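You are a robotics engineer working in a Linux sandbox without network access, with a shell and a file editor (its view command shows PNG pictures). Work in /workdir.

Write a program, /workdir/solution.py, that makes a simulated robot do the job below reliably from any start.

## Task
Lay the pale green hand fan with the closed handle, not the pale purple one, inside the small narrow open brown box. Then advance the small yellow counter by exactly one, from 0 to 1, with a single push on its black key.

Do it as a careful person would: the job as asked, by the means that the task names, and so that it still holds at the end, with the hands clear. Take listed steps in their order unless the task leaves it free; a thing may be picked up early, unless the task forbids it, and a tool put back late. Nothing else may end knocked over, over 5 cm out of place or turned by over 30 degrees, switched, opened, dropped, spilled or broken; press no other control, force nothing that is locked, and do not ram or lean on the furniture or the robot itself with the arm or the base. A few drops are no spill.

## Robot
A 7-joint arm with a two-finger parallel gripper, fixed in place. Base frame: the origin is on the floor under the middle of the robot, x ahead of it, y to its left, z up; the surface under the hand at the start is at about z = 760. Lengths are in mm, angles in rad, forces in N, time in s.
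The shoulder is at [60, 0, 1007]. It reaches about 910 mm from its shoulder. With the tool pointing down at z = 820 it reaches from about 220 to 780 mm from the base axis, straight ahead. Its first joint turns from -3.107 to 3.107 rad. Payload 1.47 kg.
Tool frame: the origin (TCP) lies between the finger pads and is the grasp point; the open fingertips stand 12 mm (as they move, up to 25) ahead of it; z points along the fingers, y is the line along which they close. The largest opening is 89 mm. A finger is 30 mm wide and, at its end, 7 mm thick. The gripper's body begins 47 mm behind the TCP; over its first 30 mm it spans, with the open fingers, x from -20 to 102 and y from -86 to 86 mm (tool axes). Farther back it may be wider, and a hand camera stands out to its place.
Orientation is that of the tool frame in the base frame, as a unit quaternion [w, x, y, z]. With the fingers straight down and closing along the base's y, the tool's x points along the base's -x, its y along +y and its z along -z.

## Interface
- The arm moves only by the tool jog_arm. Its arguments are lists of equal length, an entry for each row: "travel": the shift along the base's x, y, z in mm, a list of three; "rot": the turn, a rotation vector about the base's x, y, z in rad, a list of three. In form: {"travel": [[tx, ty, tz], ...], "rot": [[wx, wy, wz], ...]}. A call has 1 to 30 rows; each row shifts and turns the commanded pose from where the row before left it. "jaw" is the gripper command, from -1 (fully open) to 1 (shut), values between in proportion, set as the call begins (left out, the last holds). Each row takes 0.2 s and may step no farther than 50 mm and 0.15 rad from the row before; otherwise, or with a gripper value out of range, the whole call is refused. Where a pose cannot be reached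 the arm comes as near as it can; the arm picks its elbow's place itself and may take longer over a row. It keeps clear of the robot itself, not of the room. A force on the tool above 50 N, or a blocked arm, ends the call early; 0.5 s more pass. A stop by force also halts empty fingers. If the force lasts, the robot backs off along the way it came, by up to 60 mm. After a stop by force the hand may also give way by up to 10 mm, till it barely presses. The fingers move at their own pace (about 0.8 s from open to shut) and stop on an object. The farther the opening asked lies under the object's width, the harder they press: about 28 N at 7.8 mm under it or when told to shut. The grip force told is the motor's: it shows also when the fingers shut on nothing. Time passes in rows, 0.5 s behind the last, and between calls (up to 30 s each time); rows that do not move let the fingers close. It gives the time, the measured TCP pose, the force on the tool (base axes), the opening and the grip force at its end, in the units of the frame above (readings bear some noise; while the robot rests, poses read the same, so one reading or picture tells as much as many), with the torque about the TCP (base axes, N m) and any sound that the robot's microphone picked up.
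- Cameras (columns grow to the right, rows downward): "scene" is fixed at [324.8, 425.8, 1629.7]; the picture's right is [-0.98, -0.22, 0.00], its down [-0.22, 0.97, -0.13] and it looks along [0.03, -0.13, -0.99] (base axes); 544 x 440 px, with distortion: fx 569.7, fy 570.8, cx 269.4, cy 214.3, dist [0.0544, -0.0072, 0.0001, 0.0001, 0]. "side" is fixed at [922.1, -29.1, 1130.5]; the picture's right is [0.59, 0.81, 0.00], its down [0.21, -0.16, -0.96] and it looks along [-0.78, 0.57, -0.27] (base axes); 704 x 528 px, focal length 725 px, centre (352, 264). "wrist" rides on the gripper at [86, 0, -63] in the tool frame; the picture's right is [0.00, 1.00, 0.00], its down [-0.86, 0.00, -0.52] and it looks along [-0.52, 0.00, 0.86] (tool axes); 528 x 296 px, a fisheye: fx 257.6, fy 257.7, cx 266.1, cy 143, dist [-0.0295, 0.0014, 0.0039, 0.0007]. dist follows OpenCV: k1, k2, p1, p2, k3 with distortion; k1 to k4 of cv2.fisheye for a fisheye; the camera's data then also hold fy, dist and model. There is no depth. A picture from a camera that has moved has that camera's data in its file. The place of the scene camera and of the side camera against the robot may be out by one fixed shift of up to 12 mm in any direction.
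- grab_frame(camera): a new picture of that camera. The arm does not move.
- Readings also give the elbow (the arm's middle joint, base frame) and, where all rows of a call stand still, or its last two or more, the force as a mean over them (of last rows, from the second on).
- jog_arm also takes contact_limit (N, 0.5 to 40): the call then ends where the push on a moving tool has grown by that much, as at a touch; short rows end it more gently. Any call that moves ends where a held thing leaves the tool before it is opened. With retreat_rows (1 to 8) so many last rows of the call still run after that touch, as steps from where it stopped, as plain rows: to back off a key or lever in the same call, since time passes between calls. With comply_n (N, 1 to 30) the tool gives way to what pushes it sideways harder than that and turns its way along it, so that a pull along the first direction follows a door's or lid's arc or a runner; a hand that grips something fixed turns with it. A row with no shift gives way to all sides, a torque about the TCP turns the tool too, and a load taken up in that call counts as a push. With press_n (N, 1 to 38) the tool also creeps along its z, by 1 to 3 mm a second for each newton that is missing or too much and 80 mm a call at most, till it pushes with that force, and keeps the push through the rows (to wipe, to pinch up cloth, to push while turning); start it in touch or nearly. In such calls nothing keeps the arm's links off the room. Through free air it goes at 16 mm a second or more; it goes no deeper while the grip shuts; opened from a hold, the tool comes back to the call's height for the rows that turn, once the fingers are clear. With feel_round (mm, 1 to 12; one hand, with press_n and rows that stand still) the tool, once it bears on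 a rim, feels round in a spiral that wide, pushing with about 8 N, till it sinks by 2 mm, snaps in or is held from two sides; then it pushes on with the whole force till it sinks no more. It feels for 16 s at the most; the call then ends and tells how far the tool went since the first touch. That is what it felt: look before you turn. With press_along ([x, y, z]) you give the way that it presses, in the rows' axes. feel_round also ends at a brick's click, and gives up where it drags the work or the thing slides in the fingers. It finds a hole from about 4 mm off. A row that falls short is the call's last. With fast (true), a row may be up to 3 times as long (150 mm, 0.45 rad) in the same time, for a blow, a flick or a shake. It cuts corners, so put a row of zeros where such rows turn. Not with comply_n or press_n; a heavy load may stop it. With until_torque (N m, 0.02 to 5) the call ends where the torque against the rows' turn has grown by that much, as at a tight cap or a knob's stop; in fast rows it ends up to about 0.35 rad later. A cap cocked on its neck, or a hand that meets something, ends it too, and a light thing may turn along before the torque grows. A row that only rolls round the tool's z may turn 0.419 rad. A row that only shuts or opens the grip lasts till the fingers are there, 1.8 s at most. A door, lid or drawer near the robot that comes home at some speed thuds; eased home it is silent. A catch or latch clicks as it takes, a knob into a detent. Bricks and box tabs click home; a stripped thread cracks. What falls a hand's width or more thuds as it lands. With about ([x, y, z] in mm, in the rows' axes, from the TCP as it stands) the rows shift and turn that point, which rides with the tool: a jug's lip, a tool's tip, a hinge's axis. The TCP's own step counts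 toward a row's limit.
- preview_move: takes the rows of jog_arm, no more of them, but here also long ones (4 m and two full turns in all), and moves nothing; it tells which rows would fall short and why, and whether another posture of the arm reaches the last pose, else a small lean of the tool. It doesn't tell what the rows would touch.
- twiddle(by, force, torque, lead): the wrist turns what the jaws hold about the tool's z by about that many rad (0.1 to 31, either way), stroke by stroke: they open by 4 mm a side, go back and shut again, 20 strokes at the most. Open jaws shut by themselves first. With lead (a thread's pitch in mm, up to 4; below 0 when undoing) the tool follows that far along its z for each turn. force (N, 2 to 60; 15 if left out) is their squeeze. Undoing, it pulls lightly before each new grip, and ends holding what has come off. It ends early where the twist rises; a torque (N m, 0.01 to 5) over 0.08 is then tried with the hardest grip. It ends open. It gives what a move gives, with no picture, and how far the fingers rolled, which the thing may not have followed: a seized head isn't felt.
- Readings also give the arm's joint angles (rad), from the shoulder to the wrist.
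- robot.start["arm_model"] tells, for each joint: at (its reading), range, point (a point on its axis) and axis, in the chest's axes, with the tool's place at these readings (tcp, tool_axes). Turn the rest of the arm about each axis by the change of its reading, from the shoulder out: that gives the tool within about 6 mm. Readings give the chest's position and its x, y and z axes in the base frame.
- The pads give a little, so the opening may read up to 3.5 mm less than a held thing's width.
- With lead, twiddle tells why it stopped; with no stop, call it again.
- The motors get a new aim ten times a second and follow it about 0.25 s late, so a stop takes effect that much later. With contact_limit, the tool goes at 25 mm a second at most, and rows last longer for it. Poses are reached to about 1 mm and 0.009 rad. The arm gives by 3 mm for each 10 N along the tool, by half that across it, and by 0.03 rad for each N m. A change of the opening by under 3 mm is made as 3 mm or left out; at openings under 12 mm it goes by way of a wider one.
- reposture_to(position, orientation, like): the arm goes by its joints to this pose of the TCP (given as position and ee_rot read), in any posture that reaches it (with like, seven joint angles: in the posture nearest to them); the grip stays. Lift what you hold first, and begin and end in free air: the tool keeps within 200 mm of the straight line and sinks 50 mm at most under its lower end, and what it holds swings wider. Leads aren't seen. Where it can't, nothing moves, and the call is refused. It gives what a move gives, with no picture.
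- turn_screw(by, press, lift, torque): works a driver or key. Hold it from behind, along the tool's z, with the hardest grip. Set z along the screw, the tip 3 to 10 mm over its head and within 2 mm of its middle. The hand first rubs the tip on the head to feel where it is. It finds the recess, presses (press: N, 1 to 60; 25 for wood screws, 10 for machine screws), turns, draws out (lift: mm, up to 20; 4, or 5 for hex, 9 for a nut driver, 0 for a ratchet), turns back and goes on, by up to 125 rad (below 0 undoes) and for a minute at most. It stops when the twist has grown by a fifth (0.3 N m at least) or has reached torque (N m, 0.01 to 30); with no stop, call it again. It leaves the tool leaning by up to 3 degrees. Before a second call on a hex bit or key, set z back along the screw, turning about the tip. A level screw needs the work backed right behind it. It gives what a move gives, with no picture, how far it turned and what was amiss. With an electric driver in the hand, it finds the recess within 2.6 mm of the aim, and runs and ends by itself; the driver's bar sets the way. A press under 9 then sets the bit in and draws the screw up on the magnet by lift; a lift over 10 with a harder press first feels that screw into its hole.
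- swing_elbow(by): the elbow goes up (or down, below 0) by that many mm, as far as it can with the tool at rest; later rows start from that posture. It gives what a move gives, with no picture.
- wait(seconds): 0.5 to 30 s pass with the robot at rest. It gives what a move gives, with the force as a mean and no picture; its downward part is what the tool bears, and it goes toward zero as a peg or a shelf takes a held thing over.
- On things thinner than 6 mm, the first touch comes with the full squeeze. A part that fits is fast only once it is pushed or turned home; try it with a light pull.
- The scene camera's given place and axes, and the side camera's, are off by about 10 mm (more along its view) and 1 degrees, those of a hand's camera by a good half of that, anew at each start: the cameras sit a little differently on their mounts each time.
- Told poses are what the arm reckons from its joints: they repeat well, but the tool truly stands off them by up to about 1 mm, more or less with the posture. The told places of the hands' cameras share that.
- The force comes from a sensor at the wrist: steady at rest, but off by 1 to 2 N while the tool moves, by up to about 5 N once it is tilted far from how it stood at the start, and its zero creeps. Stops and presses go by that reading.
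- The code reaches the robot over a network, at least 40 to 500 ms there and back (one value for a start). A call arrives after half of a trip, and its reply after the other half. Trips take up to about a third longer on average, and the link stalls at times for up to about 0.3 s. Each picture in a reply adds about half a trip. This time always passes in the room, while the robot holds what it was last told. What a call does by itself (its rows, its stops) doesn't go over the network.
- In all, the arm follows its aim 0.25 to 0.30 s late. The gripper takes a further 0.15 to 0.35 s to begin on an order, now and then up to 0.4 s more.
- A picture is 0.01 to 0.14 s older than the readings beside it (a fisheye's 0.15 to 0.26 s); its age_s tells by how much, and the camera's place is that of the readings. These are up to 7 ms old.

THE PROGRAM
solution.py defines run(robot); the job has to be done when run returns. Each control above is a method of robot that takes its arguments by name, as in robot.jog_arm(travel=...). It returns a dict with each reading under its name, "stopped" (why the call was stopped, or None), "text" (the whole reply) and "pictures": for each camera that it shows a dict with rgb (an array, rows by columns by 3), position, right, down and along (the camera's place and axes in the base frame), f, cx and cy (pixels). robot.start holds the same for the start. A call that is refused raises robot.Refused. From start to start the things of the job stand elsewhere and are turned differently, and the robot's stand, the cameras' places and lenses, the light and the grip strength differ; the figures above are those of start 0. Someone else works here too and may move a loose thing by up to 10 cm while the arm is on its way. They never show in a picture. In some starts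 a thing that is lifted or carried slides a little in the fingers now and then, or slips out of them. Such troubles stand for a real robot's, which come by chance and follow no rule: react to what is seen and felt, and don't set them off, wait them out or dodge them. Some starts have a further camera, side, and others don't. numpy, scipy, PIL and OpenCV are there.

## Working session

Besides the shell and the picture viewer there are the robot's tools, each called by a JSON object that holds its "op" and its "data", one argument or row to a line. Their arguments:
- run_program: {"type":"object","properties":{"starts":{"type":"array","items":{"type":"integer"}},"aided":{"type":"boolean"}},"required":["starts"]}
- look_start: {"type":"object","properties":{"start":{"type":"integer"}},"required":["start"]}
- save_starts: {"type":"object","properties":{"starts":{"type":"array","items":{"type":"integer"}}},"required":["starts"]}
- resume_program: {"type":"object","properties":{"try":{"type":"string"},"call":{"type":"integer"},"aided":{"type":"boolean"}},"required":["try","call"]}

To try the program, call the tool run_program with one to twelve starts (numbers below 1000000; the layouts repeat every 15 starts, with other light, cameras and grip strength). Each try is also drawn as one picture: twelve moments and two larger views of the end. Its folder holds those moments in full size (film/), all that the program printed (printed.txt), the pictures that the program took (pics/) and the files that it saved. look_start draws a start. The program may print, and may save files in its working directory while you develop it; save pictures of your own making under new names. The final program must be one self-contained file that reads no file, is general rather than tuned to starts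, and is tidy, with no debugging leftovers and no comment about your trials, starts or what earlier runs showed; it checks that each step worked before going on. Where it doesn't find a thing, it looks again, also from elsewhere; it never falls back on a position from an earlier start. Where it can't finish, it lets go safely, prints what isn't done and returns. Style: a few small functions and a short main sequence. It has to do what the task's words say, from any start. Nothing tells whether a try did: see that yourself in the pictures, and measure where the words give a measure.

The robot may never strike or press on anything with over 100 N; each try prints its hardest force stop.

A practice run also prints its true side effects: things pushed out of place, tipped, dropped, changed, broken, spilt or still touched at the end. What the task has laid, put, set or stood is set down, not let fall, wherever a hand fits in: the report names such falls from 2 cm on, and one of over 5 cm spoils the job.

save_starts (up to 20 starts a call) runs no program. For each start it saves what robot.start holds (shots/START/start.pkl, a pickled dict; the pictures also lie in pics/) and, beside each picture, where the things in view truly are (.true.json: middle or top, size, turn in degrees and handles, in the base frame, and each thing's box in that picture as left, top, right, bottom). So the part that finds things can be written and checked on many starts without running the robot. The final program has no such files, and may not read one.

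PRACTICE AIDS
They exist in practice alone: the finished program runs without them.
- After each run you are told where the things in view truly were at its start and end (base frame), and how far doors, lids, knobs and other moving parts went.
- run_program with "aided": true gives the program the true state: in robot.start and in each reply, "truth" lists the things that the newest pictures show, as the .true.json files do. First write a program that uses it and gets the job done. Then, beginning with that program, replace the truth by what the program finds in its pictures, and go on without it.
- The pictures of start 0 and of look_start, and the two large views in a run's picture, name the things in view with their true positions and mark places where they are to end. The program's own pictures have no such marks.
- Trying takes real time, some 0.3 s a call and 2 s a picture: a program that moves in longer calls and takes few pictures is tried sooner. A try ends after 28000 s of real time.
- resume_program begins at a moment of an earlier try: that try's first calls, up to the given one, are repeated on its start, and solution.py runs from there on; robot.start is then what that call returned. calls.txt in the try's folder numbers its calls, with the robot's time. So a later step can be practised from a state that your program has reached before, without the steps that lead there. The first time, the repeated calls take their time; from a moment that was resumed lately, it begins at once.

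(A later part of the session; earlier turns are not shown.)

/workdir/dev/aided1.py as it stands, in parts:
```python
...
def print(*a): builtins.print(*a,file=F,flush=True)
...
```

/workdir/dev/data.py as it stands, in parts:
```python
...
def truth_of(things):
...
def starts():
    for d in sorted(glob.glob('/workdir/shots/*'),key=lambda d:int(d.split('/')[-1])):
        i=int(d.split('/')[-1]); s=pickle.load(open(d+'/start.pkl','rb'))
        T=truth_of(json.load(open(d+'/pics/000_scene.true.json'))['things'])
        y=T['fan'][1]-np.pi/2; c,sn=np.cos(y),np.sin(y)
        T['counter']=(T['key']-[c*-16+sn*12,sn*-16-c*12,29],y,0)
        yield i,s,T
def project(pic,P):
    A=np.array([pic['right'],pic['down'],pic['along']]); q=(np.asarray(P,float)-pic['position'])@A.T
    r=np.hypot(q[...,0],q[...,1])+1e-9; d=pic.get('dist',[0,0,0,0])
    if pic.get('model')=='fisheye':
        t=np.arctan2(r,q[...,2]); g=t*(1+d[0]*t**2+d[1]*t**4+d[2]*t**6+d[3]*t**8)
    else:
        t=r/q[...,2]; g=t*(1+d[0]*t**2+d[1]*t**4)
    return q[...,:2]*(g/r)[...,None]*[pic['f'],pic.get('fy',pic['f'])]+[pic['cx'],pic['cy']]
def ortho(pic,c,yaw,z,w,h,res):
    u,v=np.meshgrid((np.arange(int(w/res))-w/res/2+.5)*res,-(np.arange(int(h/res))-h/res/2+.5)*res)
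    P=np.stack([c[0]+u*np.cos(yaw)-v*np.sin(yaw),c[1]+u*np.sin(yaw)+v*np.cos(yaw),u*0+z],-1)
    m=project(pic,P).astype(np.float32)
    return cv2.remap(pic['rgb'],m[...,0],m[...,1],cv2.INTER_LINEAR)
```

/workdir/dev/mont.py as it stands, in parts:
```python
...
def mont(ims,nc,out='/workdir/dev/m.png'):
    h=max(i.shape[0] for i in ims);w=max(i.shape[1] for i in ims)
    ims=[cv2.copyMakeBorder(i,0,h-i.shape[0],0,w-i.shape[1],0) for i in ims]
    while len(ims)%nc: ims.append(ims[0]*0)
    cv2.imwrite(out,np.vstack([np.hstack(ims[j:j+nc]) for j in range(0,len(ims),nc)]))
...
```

View /workdir/dev/m.png

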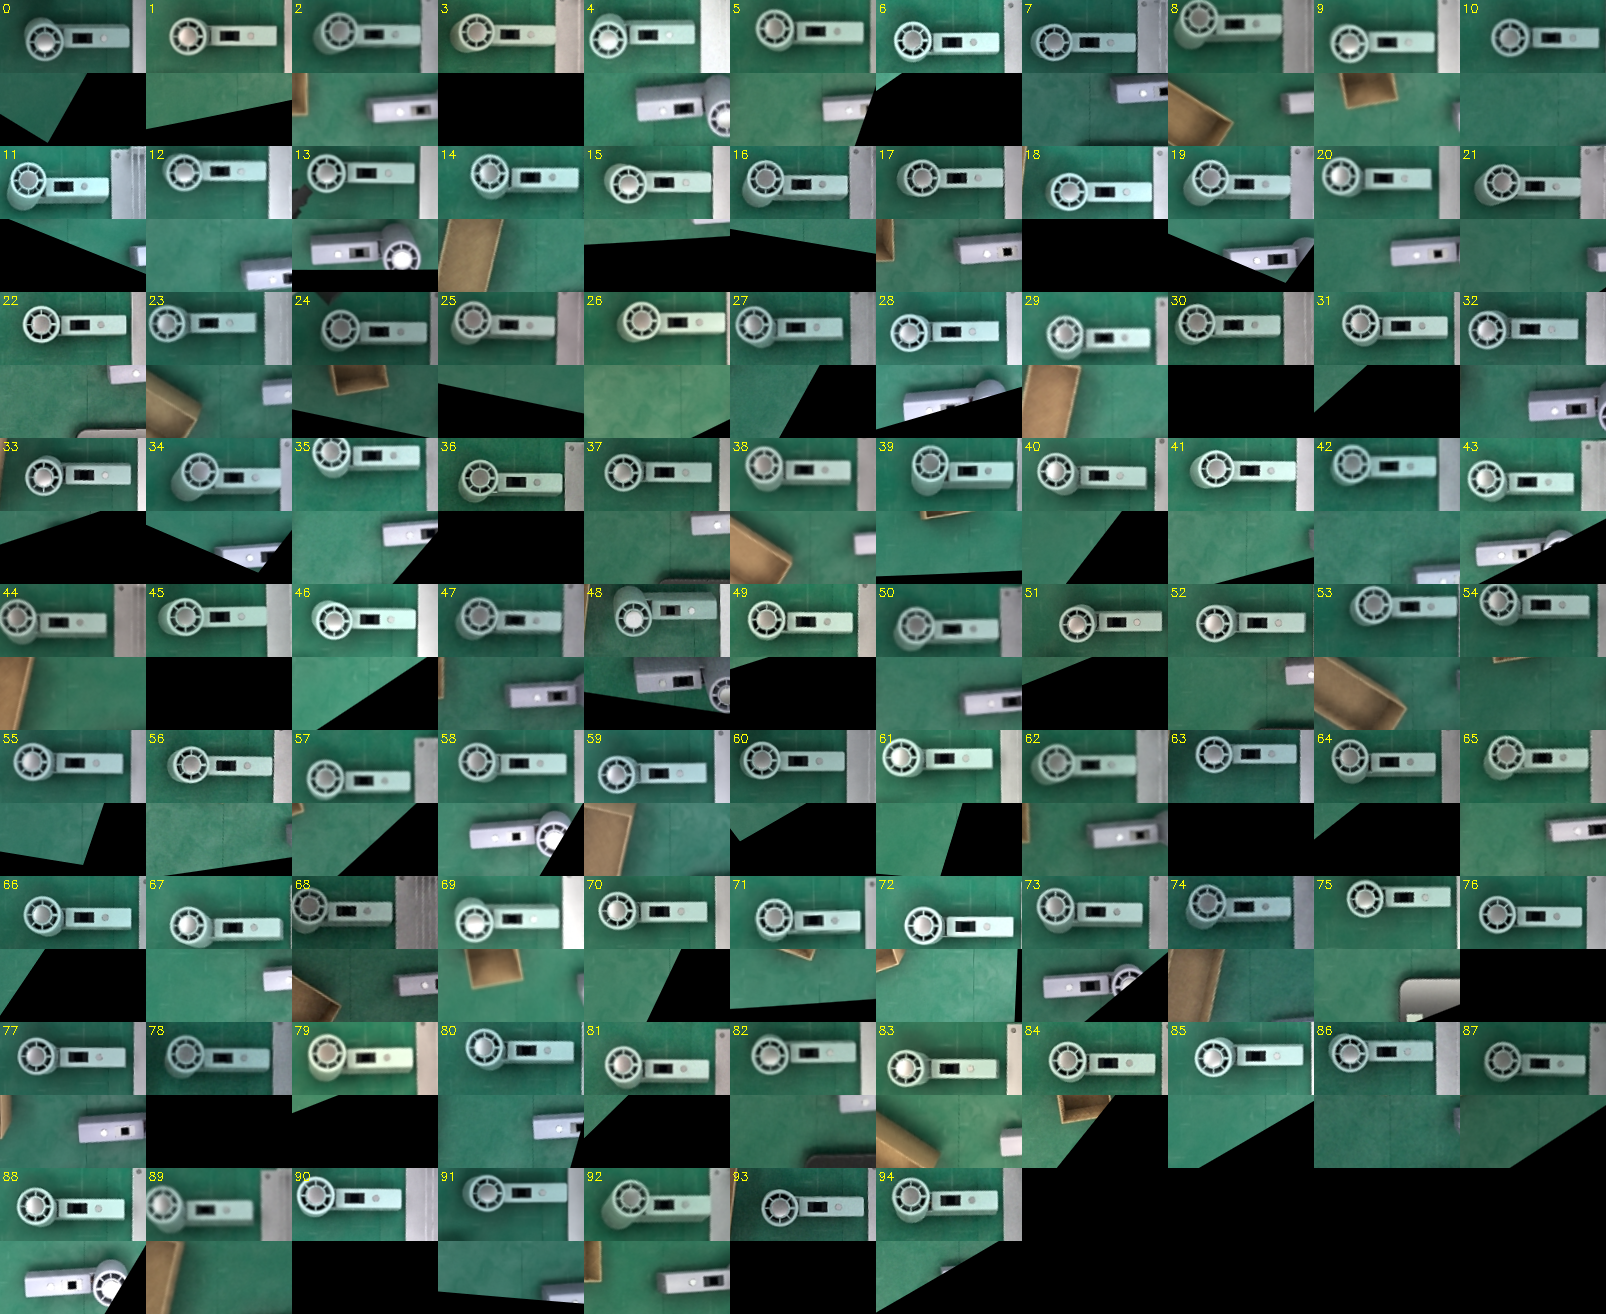

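```bash
cd /workdir/dev; cat > cols.py <<'E'
from data import *
rows={k:[] for k in('fan','table','box','cnt','purple','plate','red')}
def chroma(c):
    l=np.log(np.asarray(c,float)+4); return np.array([l[...,1]-(l[...,0]+l[...,2])/2,l[...,0]-l[...,2],l[...,1]-l[...,0],np.asarray(c)[...,1],np.asarray(c)[...,0]]).T
for i,s,T in starts():
    p=s['pictures']['scene']; c,y,_=T['fan']
    a=ortho(p,c,y,794,240,110,1.5).astype(np.float32)
    t=np.zeros((40,110),np.float32); t[11:29,38:105]=1; t[15:25,46:66]=0; cv2.circle(t,(21,20),17,.6,-1)
    r=cv2.matchTemplate(a[...,0],t,cv2.TM_CCOEFF_NORMED); v,u=np.unravel_index(r.argmax(),r.shape)
    rows['fan'].append(np.median(a[v+15:v+25,u+85:u+100].reshape(-1,3),0))
    rows['table'].append(np.median(ortho(p,c,y,760,400,300,3).reshape(-1,3),0))
    c2,y2,_=T['box']; rows['box'].append(np.median(ortho(p,c2,y2,800,120,40,2).reshape(-1,3),0))
    c2,y2,_=T['counter']; b=ortho(p,c2,y2,782,110,90,2).reshape(-1,3).astype(float); k=np.argsort(b[:,1]+b[:,0]-2*b[:,2])[-300:]; rows['cnt'].append(np.median(b[k],0))
    d=np.array([np.cos(y),np.sin(y)])
    b=ortho(p,c[:2]+d*170,y,780,80,80,3).reshape(-1,3)
    if b.min(0).max()>0: rows['plate'].append(np.percentile(b,70,axis=0))
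    b=ortho(p,c[:2]+d*110+np.array([d[1],-d[0]])*365,y,794,80,90,2).reshape(-1,3).astype(float)
    k=np.argsort(b[:,0]+b[:,2])[-150:]; m=np.median(b[k],0)
    if m[0]>100 and m[2]>100: rows['purple'].append(m)
np.set_printoptions(precision=2,suppress=True)
for k,v in rows.items():
    if v: print(k,len(v)); print(np.percentile(chroma(np.array(v)),[0,5,50,95,100],axis=0).T)
f=chroma(np.array(rows['fan']));t=chroma(np.array(rows['table']));b=chroma(np.array(rows['box']))
print('fan/table G',np.percentile(f[:,3]/t[:,3],[0,5,50,95,100]))
print(np.corrcoef(f[:,0],f[:,1])[0,1],np.corrcoef(f[:,1],t[:,1])[0,1],np.corrcoef(f[:,1],b[:,1])[0,1])
E
python3 cols.py
```

```text
fan 95
[[  0.04   0.07   0.09   0.11   0.12]
 [ -0.23  -0.22  -0.13  -0.02   0.03]
 [  0.05   0.09   0.15   0.21   0.23]
 [161.   180.1  210.   251.3  255.  ]
 [136.   144.7  179.   218.   240.  ]]
table 95
[[  0.39   0.46   0.52   0.58   0.61]
 [ -0.82  -0.74  -0.6   -0.45  -0.34]
 [  0.56   0.69   0.82   0.94   0.99]
 [ 80.    94.   109.   131.6  139.  ]
 [ 31.    37.4   45.5   58.    65.  ]]
box 95
[[  0.02   0.03   0.06   0.08   0.1 ]
 [  0.4    0.42   0.53   0.65   0.72]
 [ -0.29  -0.28  -0.2   -0.15  -0.14]
 [ 71.    84.7  112.   143.9  155.  ]
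 [ 88.   106.4  140.   175.3  205.  ]]
cnt 95
[[  0.4    0.42   0.47   0.51   0.53]
 [  1.04   1.13   1.25   1.36   1.44]
 [ -0.23  -0.2   -0.15  -0.11  -0.08]
 [141.   152.4  184.   218.6  234.  ]
 [166.   179.8  217.   253.3  255.  ]]
purple 43
[[ -0.06  -0.05  -0.02   0.03   0.29]
 [ -0.3   -0.16  -0.05   0.     0.04]
 [ -0.05  -0.04   0.     0.1    0.44]
 [124.   161.1  199.   252.5  255.  ]
 [102.   132.2  200.   252.8  255.  ]]
plate 80
[[ -0.05  -0.03  -0.01   0.01   0.02]
 [ -0.15  -0.11  -0.02   0.07   0.13]
 [ -0.08  -0.05   0.     0.05   0.08]
 [121.   132.9  161.   204.15 239.  ]
 [120.   131.95 159.5  202.05 236.  ]]
fan/table G [1.79 1.83 1.92 2.01 2.1 ]
-0.14533025754059206 0.7288483664832792 0.9453142376970217
```

```bash
cd /workdir/dev; cat >> data.py <<'E'
def logs(pat='00[56]_*'):
    for d in sorted(glob.glob('/workdir/runs/'+pat)):
        try: s,L=pickle.load(open(d+'/log.pkl','rb'))
        except FileNotFoundError: continue
        yield d.split('/')[-1],s,L
E
python3 - <<'E'
from data import *; from mont import mont
ims=[]
for n,s,L in logs('006_start[79]'):
    for tag,c,g,st in L:
        if c=='wrist' and tag in('fan865','cnt880','boxside'):
            im=g['pictures']['wrist']['rgb']
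            if tag!='boxside':
                a=np.hstack([im[190:296,100:200],im[190:296,345:445]]); a=(255*(a/255.)**0.55).astype(np.uint8)
                ims.append(cv2.resize(a,None,fx=3.9,fy=3.9,interpolation=cv2.INTER_CUBIC)[...,::-1])
            else: ims.append(cv2.resize(im,None,fx=1.4,fy=1.4)[...,::-1])
mont(ims,2)
E
```

```text
(no output)
```

View /workdir/dev/m.png

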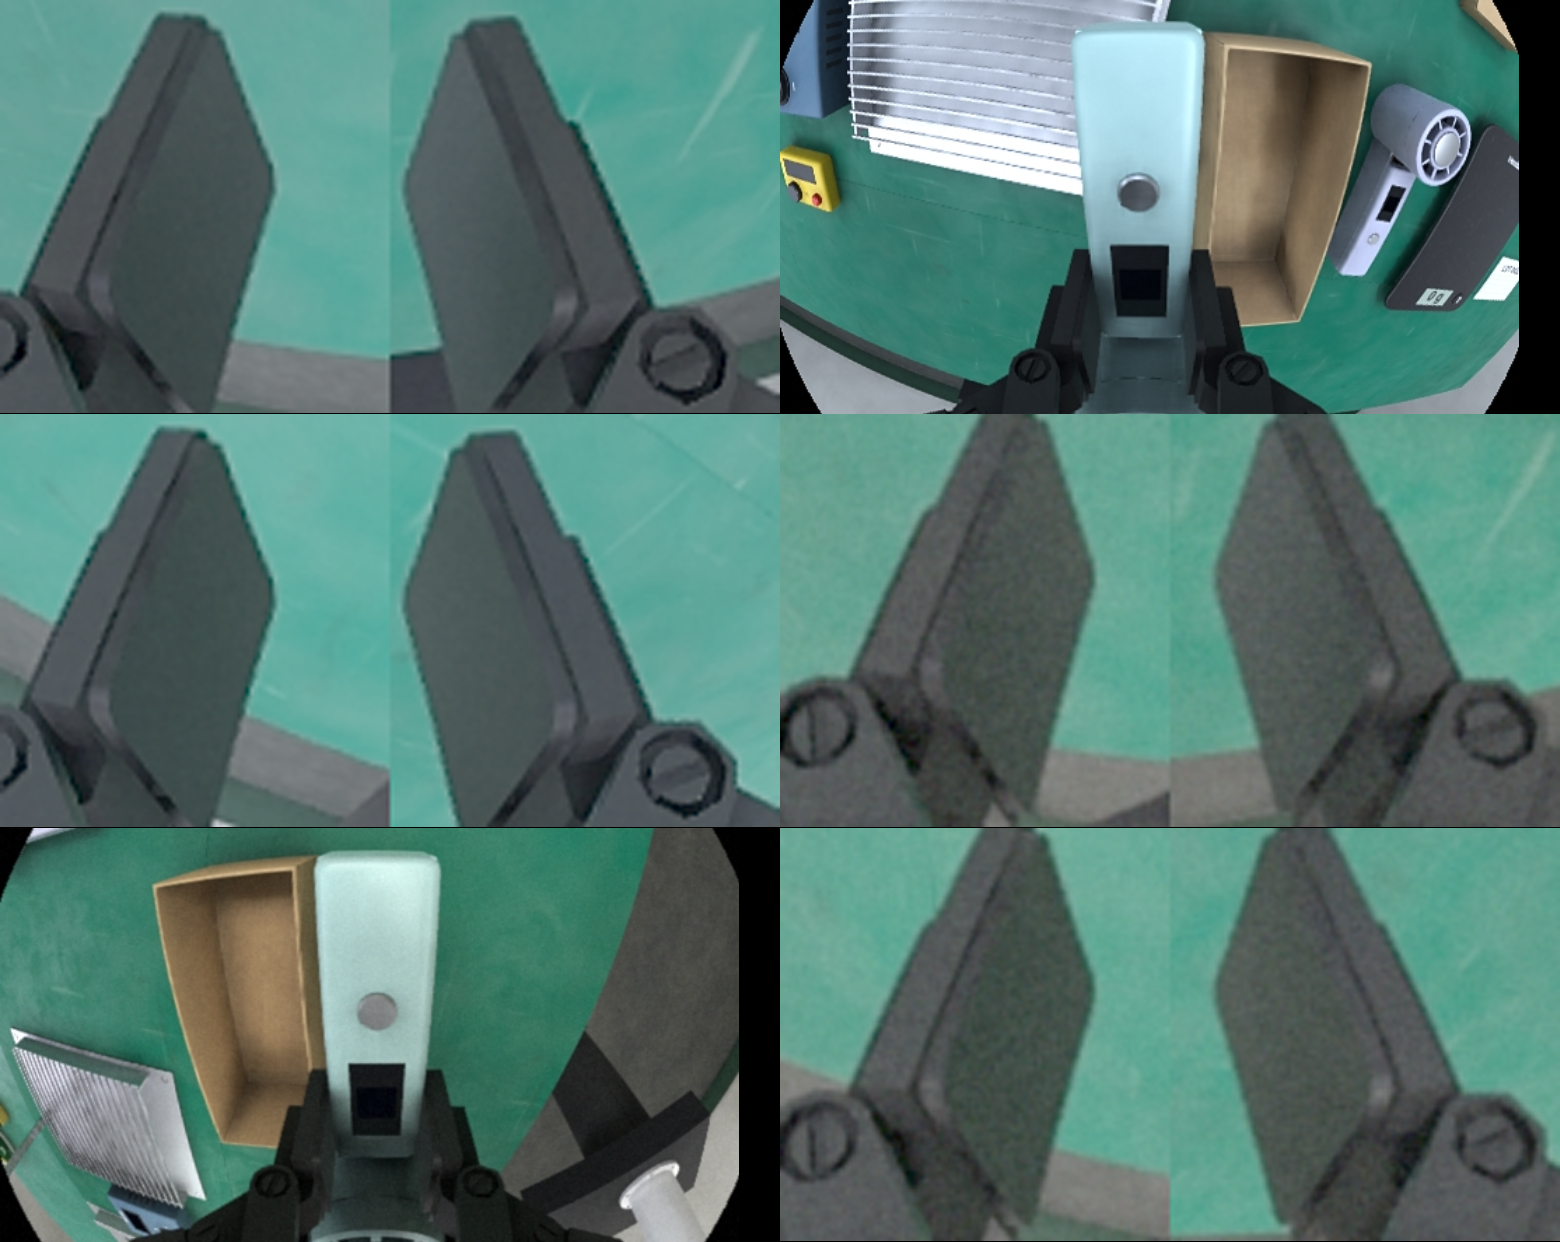

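```bash
cd /workdir/dev; cat > vis.py <<'E'
from itertools import product
import cv2
import numpy as np
from scipy.ndimage import map_coordinates, uniform_filter1d
from scipy.spatial import ConvexHull
from scipy.spatial.transform import Rotation

BENCH = 760.0

def frame(position=(0, 0, 0), turn=(0, 0, 0)):
    pose = np.eye(4)
    pose[:3, :3] = Rotation.from_rotvec(turn).as_matrix()
    pose[:3, 3] = position
    return pose

def place(pose, points):
    return np.asarray(points, float) @ pose[:3, :3].T + pose[:3, 3]

def heading(pose):
    return np.arctan2(pose[1, 0], pose[0, 0])

def block(xs, ys, zs):
    return np.array(list(product(xs, ys, zs)), float)

def drum(x, y, radius, zs, count=32):
    angles = np.arange(count) * 2 * np.pi / count
    return np.array([(x + radius * np.cos(a), y + radius * np.sin(a), z) for a in angles for z in zs])

def ramp(value, zero, one):
    return np.clip((value - zero) / (one - zero), 0, 1)

def colour_maps(rgb):
    rgb = cv2.GaussianBlur(rgb.astype(np.float32), (0, 0), 0.6)
    red, green, blue = np.moveaxis(np.log(rgb + 4), -1, 0)
    greenness, warmth = green - (red + blue) / 2, red - blue
    mat = (greenness > 0.3) & (warmth < -0.15)
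    light = rgb[..., 1] / (np.median(rgb[..., 1][mat]) if mat.any() else 100)
    pale = ramp(greenness, 0.45, 0.2) * ramp(warmth, 0.35, 0.1) * ramp(light, 0.3, 0.6)
    return {
        "pale": pale,
        "mint": pale * ramp(greenness, 0.01, 0.05) * ramp(light, 0.9, 1.4),
        "brown": ramp(red - green, -0.45, 0.15) * ramp(warmth, 0.0, 0.35) * ramp(greenness, 0.4, 0.25) * ramp(light, 0.1, 0.3),
        "yellow": ramp(warmth, 0.1, 1.0) * ramp(greenness, 0.05, 0.3),
        "red": ramp(red - green, 0.2, 0.8),
        "black": ramp(light, 0.7, 0.25),
    }

class View:
    def __init__(self, picture, camera=None):
        self.picture = picture
        self.camera = told_camera(picture) if camera is None else camera
        self.maps = colour_maps(picture["rgb"])

    def flat(self, points):
        local = (points - self.camera[:3, 3]) @ self.camera[:3, :3]
        return local[..., :2] / np.maximum(local[..., 2:], 1)

    def pixels(self, points):
        pic, flat = self.picture, self.flat(points)
        slope = np.linalg.norm(flat, axis=-1, keepdims=True) + 1e-9
        k = pic.get("dist", np.zeros(4))
        if pic.get("model") == "fisheye":
            angle = np.arctan(slope)
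            bend = angle / slope * np.polyval([k[3], k[2], k[1], k[0], 1], angle ** 2)
        else:
            bend = np.polyval([k[1], k[0], 1], np.minimum(slope, 1) ** 2)
        return flat * bend * [pic["f"], pic.get("fy", pic["f"])] + [pic["cx"], pic["cy"]]

    def colour(self, name, pixels):
        return map_coordinates(self.maps[name], [pixels[..., 1], pixels[..., 0]], order=1, cval=np.nan)

def told_camera(picture):
    pose = frame(picture["position"])
    pose[:3, :3] = np.transpose([picture["right"], picture["down"], picture["along"]])
    return pose

def hidden(view, points, solids, margin=0.012):
    flat, behind = view.flat(points), np.zeros(points.shape[:-1], bool)
    for solid in solids:
        sides = ConvexHull(view.flat(solid)).equations
        behind |= (flat @ sides[:, :2].T + sides[:, 2]).max(-1) < margin
    return behind

def outline(view, solid, screens):
    corners = solid[ConvexHull(view.flat(solid)).vertices]
    sides = np.roll(corners, -1, 0) - corners
    length = np.linalg.norm(sides, axis=1)
    marks = np.arange(0.5, length.sum(), 1.5)
    index = np.searchsorted(np.cumsum(length), marks)
    along = (sides / length[:, None])[index]
    points = corners[index] + along * (marks - (np.cumsum(length) - length)[index])[:, None]
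    tangent = view.pixels(points + along * 0.1) - view.pixels(points)
    normals = tangent[:, ::-1] * [1, -1] / np.linalg.norm(tangent, axis=1, keepdims=True)
    keep = ~hidden(view, points, screens)
    return points[keep], normals[keep]

def edges(view, parts, pose, screens, reach):
    found = []
    steps = np.arange(-reach - 2, reach + 2.1, 0.5)
    for colour, sign, solid in parts:
        others = [place(pose, s) for c, g, s in parts if s is not solid and sign > 0 and g > 0 and c == colour]
        points, normals = outline(view, place(pose, solid), others + list(screens))
        profile = sign * view.colour(colour, view.pixels(points)[:, None] + normals[:, None] * steps[:, None])
        seen = ~np.isnan(profile).any(1)
        smooth = uniform_filter1d(profile[seen], 3, axis=1)
        drop = smooth[:, :-6] - smooth[:, 6:]
        best = (drop * (1 - 0.3 * (steps[3:-3] / reach) ** 2)).argmax(1)
        found.append((points[seen], normals[seen], steps[3:-3][best], drop[np.arange(len(best)), best]))
    return [np.concatenate(column) for column in zip(*found)]

def nudged(pose, step):
    moved = frame(turn=step[3:]) @ pose
    moved[:3, 3] = pose[:3, 3] + step[:3]
    return moved

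def fit(view, parts, pose, slack, screens=(), reaches=(14, 14, 9, 6, 4, 3, 3)):
    stiffness, total = 1 / np.square(slack), np.zeros(6)
    for reach in reaches:
        points, normals, miss, contrast = edges(view, parts, pose, screens, reach)
        local, here = place(np.linalg.inv(pose), points), view.pixels(points)
        slopes = np.stack([((view.pixels(place(nudged(pose, e), local)) - here) * normals).sum(1) / 1e-4
                           for e in np.eye(6) * 1e-4], 1)
        step = np.zeros(6)
        for width in (1, 0.5, 0.25, 0.25):
            weight = 0.3 * ramp(contrast, 0.1, 0.5) / (1 + ((miss - slopes @ step) / (width * reach)) ** 2) ** 2
            step = np.linalg.solve(slopes.T * weight @ slopes + np.diag(stiffness),
                                   slopes.T @ (weight * miss) - stiffness * total)
        pose, total = nudged(pose, step), total + step
    good = (contrast > 0.25) & (np.abs(miss) <= 1.5)
    return pose, good.sum() / max(len(good), 60)

def fingers(opening):
    tip = 12 - 42.04 + np.sqrt(55 ** 2 - (opening / 2 - 8.9) ** 2)
    return [np.vstack([block((-15, 15), side * np.array([0, 6]) + side * opening / 2, (tip - 4,)),
                       block((-11.5, 11.5), side * np.array([0, 6]) + side * opening / 2, (tip,)),
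                       block((-15, 15), side * np.array([0, 8]) + side * opening / 2, (tip - 50,))]) for side in (-1, 1)]

def tool_pose(reading):
    w, x, y, z = reading["ee_rot"]
    return frame(reading["position"], Rotation.from_quat([x, y, z, w]).as_rotvec())

FAN = [("pale", 1, drum(-50.5, 0, 27, (0, 64))), ("pale", 1, block((-30, 77.5), (-14.5, 14.5), (0, 33)))]
BOX = [("brown", 1, block((-88, 88), (-37, 37), (0, 70)))]
COUNTER = [("yellow", 1, block((-40, 40), (-28, 28), (0, 21))), ("yellow", -1, drum(-16, -12, 11, (22, 29))),
           ("red", 1, drum(25, -12, 6, (22, 29)))]
E
cat > draw.py <<'E'
import cv2, numpy as np
from vis import *
def overlay(view,items,sc=2,base=None):
    im=view.picture['rgb'][...,::-1] if base is None else np.dstack([(view.maps[base]*255).astype(np.uint8)]*3)
    im=cv2.resize(np.ascontiguousarray(im),None,fx=sc,fy=sc,interpolation=cv2.INTER_CUBIC)
    for parts,pose,scr in items:
        pts,n,miss,con=edges(view,parts,pose,scr,3)
        for p,m,c in zip(view.pixels(pts),miss,con):
            q=(p+.5)*sc-.5
            cv2.circle(im,(int(round(q[0])),int(round(q[1]))),1,(255,0,255) if (c>0.25 and abs(m)<=1.5) else (0,0,255),-1)
    return im
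E
cat > t1.py <<'E'
from data import logs,truth_of
from vis import *; from draw import overlay; from mont import mont
np.set_printoptions(precision=2,suppress=True,linewidth=200)
ims=[]
for n,s,L in logs():
    out=[]
    for tag,c,g,st in L:
        if c!='wrist' or tag not in('fan920','fan865','cnt880','end'): continue
        v=View(g['pictures']['wrist']); T=tool_pose(st)
        parts=[('black',1,f) for f in fingers(st['opening'])]
        P,q=fit(v,parts,T,[6,6,6,.008,.008,.008],reaches=(25,20,14,9,6,4,3,3))
        K=np.linalg.inv(P)@v.camera; D=np.linalg.inv(T)@P
        out.append(np.r_[D[:3,3],np.degrees(Rotation.from_matrix(D[:3,:3]).as_rotvec()),q])
        if tag=='fan865' and len(ims)<4:
            v2=View(g['pictures']['wrist'],T@K); tr=truth_of(g['truth'])
            F,qf=fit(v2,FAN,frame(tr['fan'][0],[0,0,tr['fan'][1]]),[20,20,10,1e-3,1e-3,.3],[place(T,f) for f in fingers(st['opening'])])
            ims.append(overlay(v2,[(parts,T,[]),(FAN,F,[])],1.5))
    out=np.array(out); print(n,out.mean(0),out.std(0))
mont(ims,2)
E
python3 t1.py
```

```text
005_start1 [ 1.2   2.2  -2.12  0.24 -0.03 -0.2   0.83] [0.13 0.8  0.52 0.03 0.02 0.11 0.02]
005_start2 [ 4.19  0.52 -3.99 -0.32  0.02  0.12  0.82] [0.16 0.51 0.19 0.04 0.06 0.06 0.03]
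005_start3 [ 2.18  0.36 -5.16  0.1  -0.    0.02  0.84] [0.23 0.22 0.42 0.1  0.05 0.06 0.03]
005_start4 [-1.35  0.65 -4.39 -0.19 -0.08  0.06  0.86] [0.28 0.15 0.33 0.04 0.02 0.03 0.03]
005_start5 [ 0.98  1.38  3.58 -0.09 -0.02  0.01  0.76] [0.18 0.37 0.15 0.05 0.03 0.06 0.03]
005_start6 [ 8.38 -2.83  1.27  0.26  0.06 -0.07  0.75] [0.18 0.24 0.18 0.06 0.01 0.02 0.01]
006_start10 [ 2.54 -3.46  1.42  0.26  0.05 -0.08  0.79] [0.22 0.18 0.21 0.05 0.04 0.04 0.02]
006_start11 [-2.02 -3.6  -1.73  0.44 -0.06 -0.14  0.83] [0.05 0.18 0.27 0.02 0.01 0.03 0.02]
006_start12 [-3.03 -0.72  5.36 -0.29 -0.11  0.2   0.8 ] [0.25 0.37 0.46 0.04 0.02 0.04 0.02]
006_start13 [ 8.58  1.11 -6.34 -0.    0.09 -0.07  0.74] [3.08 0.36 6.23 0.05 0.03 0.05 0.12]
006_start15 [-0.01  5.14  3.1  -0.21 -0.05 -0.02  0.76] [0.09 0.13 0.15 0.05 0.04 0.05 0.04]
006_start16 [ 5.93 -0.11 -0.38  0.16  0.07 -0.08  0.79] [0.3  0.25 0.45 0.03 0.04 0.02 0.02]
006_start29 [ 3.9  -7.22 -1.68  0.07  0.03  0.14  0.8 ] [0.25 0.4  0.36 0.05 0.   0.07 0.02]
006_start7 [ 1.37 -3.3  -0.56  0.19 -0.03 -0.03  0.8 ] [0.8  0.09 1.18 0.04 0.01 0.09 0.03]
006_start8 [ 3.55 -1.53 -4.6   0.13 -0.03 -0.03  0.82] [0.09 0.27 0.51 0.08 0.05 0.03 0.02]
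006_start9 [ 0.88  1.05  3.69 -0.14 -0.06  0.04  0.79] [0.19 0.21 0.18 0.03 0.04 0.03 0.01]
```

View /workdir/dev/m.png

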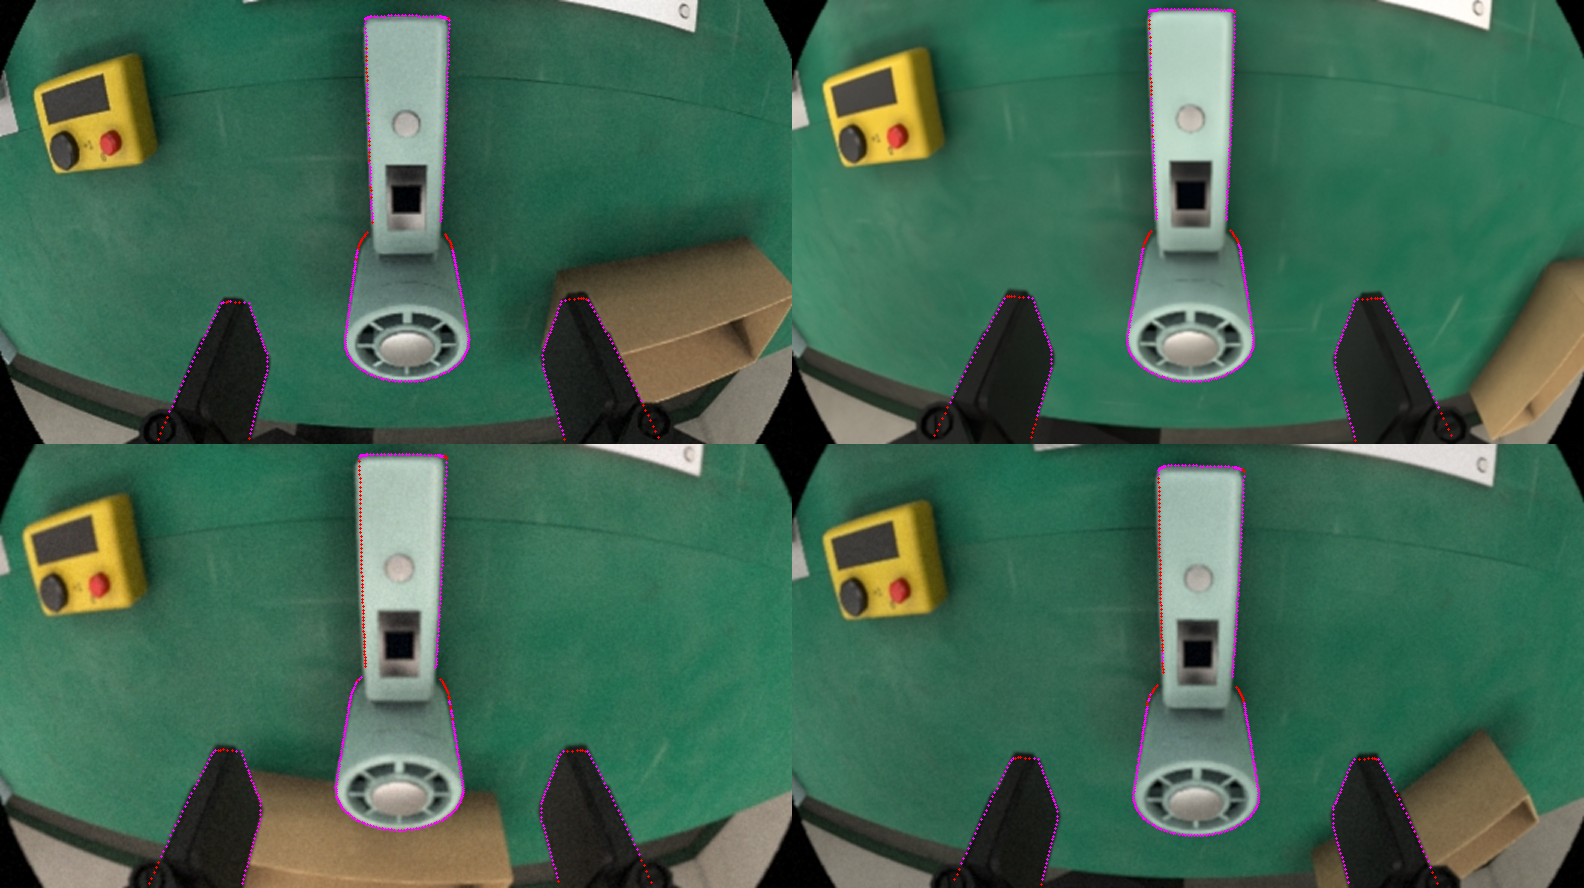

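```bash
cd /workdir/dev; python3 - <<'E'
s=open('vis.py').read()
s=s.replace("from scipy.ndimage import map_coordinates, uniform_filter1d","from scipy.ndimage import gaussian_filter1d, map_coordinates")
a=s.index("        smooth = uniform"); b=s.index("    return [np.concatenate(column)")
s=s[:a]+'''        drop = -5 * gaussian_filter1d(profile[seen], 1.6, axis=1, order=1, mode="nearest")
        best = (drop * (1 - 0.3 * (steps / reach) ** 2)).argmax(1)
        found.append((points[seen], normals[seen], steps[best], drop[np.arange(len(best)), best]))
'''+s[b:]
s=s.replace("np.arange(-reach - 2, reach + 2.1, 0.5)","np.arange(-reach - 1, reach + 1.1, 0.5)")
open('vis.py','w').write(s)
E
cat > ba.py <<'E'
from data import logs,truth_of
from vis import *
from scipy.optimize import least_squares
from scipy.sparse import lil_matrix
np.set_printoptions(precision=2,suppress=True,linewidth=200)
G=dict(fw=16,fc=3,fcz=3,ft=0,f0=0,f1=6,f2=8, r0=26,r1=27,hx=-50.5,hz=63.5,hw=15,hl=77.5,hh=32, bl=88,bw=37,bh=70, cl=40,cw=28,ch=21,cr=3,kx=-16,ky=-12,kr=11,kz=28.5,zx=25,zr=6,zz=28.5)
names=list(G)
def shapes(g,op):
    tip=12-42.04+np.sqrt(55**2-(op/2-8.9)**2)+g['ft']
    fi=[np.vstack([block((-g['fw'],g['fw']),s*(np.array([g['f0'],g['f1']])+op/2),(tip-g['fcz'],)),block((-g['fw']+g['fc'],g['fw']-g['fc']),s*(np.array([g['f0'],g['f1']])+op/2),(tip,)),block((-g['fw'],g['fw']),s*(np.array([g['f0'],g['f2']])+op/2),(tip-40,))]) for s in(-1,1)]
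    r=g['cr']
    return dict(fingers=[('black',1,f) for f in fi],
      fan=[('pale',1,np.vstack([drum(g['hx'],0,g['r0'],(0,)),drum(g['hx'],0,g['r1'],(g['hz'],))])),('pale',1,block((-30,g['hl']),(-g['hw'],g['hw']),(0,g['hh'])))],
      box=[('brown',1,block((-g['bl'],g['bl']),(-g['bw'],g['bw']),(0,g['bh'])))],
      counter=[('yellow',1,np.vstack([block((-g['cl'],g['cl']),(-g['cw']+r,g['cw']-r),(1,g['ch'])),block((-g['cl']+r,g['cl']-r),(-g['cw'],g['cw']),(1,g['ch']))])),('yellow',-1,drum(g['kx'],g['ky'],g['kr'],(22,g['kz']))),('red',1,drum(g['zx'],g['ky'],g['zr'],(22,g['zz'])))])
def unpix(pic,uv):
    d=(uv-[pic['cx'],pic['cy']])/[pic['f'],pic['fy']]; r=np.linalg.norm(d,axis=1); t=np.linspace(0,1.4,1000);k=pic['dist']
    th=np.interp(r,t*np.polyval([k[3],k[2],k[1],k[0],1],t*t),t); return d*(np.tan(th)/r)[:,None],np.cos(th)**1.5*257
runs=[]
for n,s,L in logs():
    if n.endswith('15'): continue
    pics=[];K=None
    for tag,c,g,st in sorted(L,key=lambda l:l[0]!='cnt880'):
        if c!='wrist' or tag not in('fan920','fan865','cnt880','end','boxside','hover'): continue
        pic=g['pictures']['wrist']; v=View(pic); T=tool_pose(st); S=shapes(G,st['opening'])
        if K is None:
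            P,q=fit(v,S['fingers'],T,[6,6,6,.008,.008,.008],reaches=(25,20,14,9,6,4,3,3)); D=np.linalg.inv(v.camera)@T@np.linalg.inv(P)@v.camera; K=1
        told=v.camera.copy(); v.camera=told@D
        tr=truth_of(g['truth']); scr=[place(T,f[2]) for f in S['fingers']]
        if tag in('boxside','hover'): scr+=[place(frame(tr['fan'][0],[0,0,tr['fan'][1]]),p[2]) for p in FAN]
        for o in {'fan920':['fingers','fan','counter','box'],'fan865':['fingers','fan'],'cnt880':['fingers','counter'],'end':['fingers','counter'],'boxside':['box'],'hover':['box']}[tag]:
            if o=='fingers': P0=P=T
            else:
                if o not in tr: continue
                P0=frame(tr[o][0],[0,0,tr[o][1]]); P,q=fit(v,S[o],P0,[5,5,3,1e-3,1e-3,.03],scr,(8,5,3,3))
                if q<0.5: continue
            for j,part in enumerate(S[o]):
                oth=[place(P,p[2]) for p in S[o] if p is not part and o=='fan']
                pts,nn,miss,con=edges(v,[part],P,oth+(scr if o!='fingers' else []),4)
                k=(con>0.3)&(abs(miss)<4)
                if k.sum()<5: continue
                fl,sc=unpix(pic,v.pixels(pts[k])+nn[k]*miss[k,None])
                pics.append((o,j,told,P0,st['opening'],fl,sc))
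    runs.append((n,np.r_[D[:3,3],Rotation.from_matrix(D[:3,:3]).as_rotvec()*100],pics))
NG=len(names); NP=15
def res_run(g,x,pics):
    D=frame(x[:3],x[3:6]/100); out=[x[:3]/6,x[3:6]/.8,x[6:]/np.tile([.5,.5,.5],3)*5]; cache={}
    for o,j,told,P0,op,fl,sc in pics:
        if op not in cache: cache[op]=shapes(g,op)
        P=P0
        if o!='fingers':
            e=x[6+3*['fan','box','counter'].index(o):][:3]; P=nudged(P0,np.array([e[0],e[1],0,0,0,e[2]/100]))
        loc=place(np.linalg.inv(told@D)@P,cache[op][o][j][2]); eq=ConvexHull(loc[:,:2]/np.maximum(loc[:,2:],1)).equations
        out.append((fl@eq[:,:2].T+eq[:,2]).max(1)*sc)
    return np.concatenate(out)
g0=np.array(list(G.values()),float)
def res(x):
    g=dict(zip(names,x[:NG])); return np.concatenate([(x[:NG]-g0)/1]+[res_run(g,x[NG+NP*i:NG+NP*(i+1)],r[2]) for i,r in enumerate(runs)])
x=np.r_[g0,np.concatenate([np.r_[r[1],np.zeros(9)] for r in runs])]
lens=[len(res_run(G,x[NG+NP*i:NG+NP*(i+1)],r[2])) for i,r in enumerate(runs)]; off=NG+np.r_[0,np.cumsum(lens)]
for it in range(6):
    r=res(x); J=np.zeros((len(r),len(x)),np.float32)
    for k in range(NG): e=np.zeros(len(x)); e[k]=.02; J[:,k]=(res(x+e)-r)/.02
    for k in range(NP):
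        e=np.zeros(len(x)); e[NG+k::NP]=.02; d=(res(x+e)-r)/.02
        for i in range(len(runs)): J[off[i]:off[i+1],NG+NP*i+k]=d[off[i]:off[i+1]]
    w=1/(1+r**2); w[:NG]=1
    for i in range(len(runs)): w[off[i]:off[i]+NP]=1
    x-=np.linalg.solve((J.T*w)@J,J.T@(w*r)); print(it,np.median(abs(r)))
print({k:round(v,2) for k,v in zip(names,x[:NG].tolist())})
X=x[NG:].reshape(-1,NP); print(X); print(X.mean(0),X.std(0))
E
time python3 ba.py
```

```text
Traceback (most recent call last):
  File "/workdir/dev/ba.py", line 29, in <module>
    tr=truth_of(g['truth']); scr=[place(T,f[2]) for f in S['fingers']]
  File "/workdir/dev/data.py", line 6, in truth_of
    b=[t for t in things if 'top' in t][0]
      ~~~~~~~~~~~~~~~~~~~~~~~~~~~~~~~~~^^^
IndexError: list index out of range

real	0m0.590s
user	0m0.715s
sys	0m0.064s
```

```bash
cd /workdir/dev; cat >> data.py <<'E'
def logs(pat='00[56]_*'):
    for d in sorted(glob.glob('/workdir/runs/'+pat)):
        try: s,L=pickle.load(open(d+'/log.pkl','rb'))
        except FileNotFoundError: continue
        known={}
        def upd(things):
            for t in things:
                n=t['name']+('T' if 'top' in t else '')
                if n=='finished fan' and t is not things[0]: continue
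                if n=='finished fan' and n in known and t['tilt']==0 and abs(t['yaw']-known[n]['yaw'])>100 and t['centre'][2]==792: continue
                known[n]=t
        upd(s.get('truth',[]))
        for tag,c,g,st in L:
            upd(st.get('truth',[])) if st is not s else 0; upd(g.get('truth',[])); g['truth']=list(known.values())
        yield d.split('/')[-1],s,L
E
time python3 ba.py
```

```text
0 1.2997696881075773
1 0.5653599598236119
2 0.4558986227067727
3 0.42669168086024034
4 0.41528809873774614
5 0.41144619901605317
{'fw': 15.09, 'fc': 4.13, 'fcz': 0.98, 'ft': 0.98, 'f0': 0.61, 'f1': 7.14, 'f2': 9.03, 'r0': 25.74, 'r1': 27.56, 'hx': -49.57, 'hz': 59.86, 'hw': 15.09, 'hl': 78.0, 'hh': 30.61, 'bl': 87.47, 'bw': 36.61, 'bh': 68.2, 'cl': 39.76, 'cw': 27.74, 'ch': 17.38, 'cr': 3.66, 'kx': -15.93, 'ky': -11.94, 'kr': 10.13, 'kz': 25.59, 'zx': 25.18, 'zr': 6.15, 'zz': 24.79}
[[-0.95 -2.49  1.17 -0.8  -0.55  1.3  -0.29  0.02  0.02 -0.03 -0.55 -0.16 -0.15 -0.66  0.02]
 [ 0.64 -0.21  5.36 -0.23 -1.13 -0.43 -0.35  0.16  0.03  0.17 -0.47 -0.11 -0.31  0.7   0.02]
 [-0.46 -3.05  5.84 -0.63  0.29  0.2   0.35  0.54 -0.02  0.52  0.18  0.05 -0.09 -0.04 -0.  ]
 [-0.76 -5.83  2.94 -0.59 -0.37 -0.52  0.29 -0.08 -0.07  0.01 -0.19 -0.34  0.3  -0.39  0.05]
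 [-1.1  -0.72 -0.96 -0.98 -0.39 -0.28  0.27 -0.59 -0.01  0.66  0.12  0.   -0.02  0.3   0.08]
 [ 3.96  6.22  2.54 -0.39 -0.58  0.79  0.08  0.14 -0.02 -0.07 -0.51 -0.34 -0.04 -0.19  0.02]
 [ 4.51 -0.28 -0.32 -2.01 -0.48  0.73 -0.07  0.1  -0.06 -0.17 -0.04  0.21 -0.06  0.22  0.  ]
 [ 2.68 -4.04 -0.77  0.11  1.2   0.74  0.22 -0.08  0.    0.22 -0.54  0.24  0.33 -0.08  0.02]
 [ 0.76 -0.65 -7.88  0.67 -0.51 -1.14  0.21  0.13 -0.    0.11 -0.1   0.06  0.09 -0.09  0.06]
 [-1.23  1.9   5.7  -1.   -0.04  0.34  0.16 -0.48 -0.08  0.22 -0.07 -0.06 -0.09 -0.   -0.02]
 [ 0.73  3.36  2.28 -0.29 -0.3   0.24 -0.21  0.16  0.07  0.56  0.34  0.15 -0.19 -0.08  0.02]
 [ 8.58  0.05  2.93 -0.93 -1.02 -0.53 -0.24 -0.09  0.01  0.78 -0.13 -0.03 -0.89  0.21  0.03]
 [ 2.5  -1.24 -0.27 -0.41  0.67 -0.09  0.1  -0.12 -0.15 -0.13 -0.01  0.06  0.05 -0.35 -0.01]
 [ 2.04  0.34  3.77  1.15 -0.48  0.2   0.32 -0.71 -0.01 -0.04 -0.2  -0.51  0.54 -0.18  0.04]
 [-0.88  1.06 -3.69 -0.08 -0.32 -0.51  0.03 -0.12  0.01  0.37  0.34 -0.02 -0.14  0.24  0.02]]
[ 1.4  -0.37  1.24 -0.43 -0.27  0.07  0.06 -0.07 -0.02  0.21 -0.12 -0.05 -0.04 -0.03  0.02] [2.64 2.84 3.6  0.72 0.58 0.63 0.23 0.31 0.05 0.29 0.29 0.2  0.31 0.32 0.03]
real	0m11.541s
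user	0m12.234s
sys	0m0.544s
```

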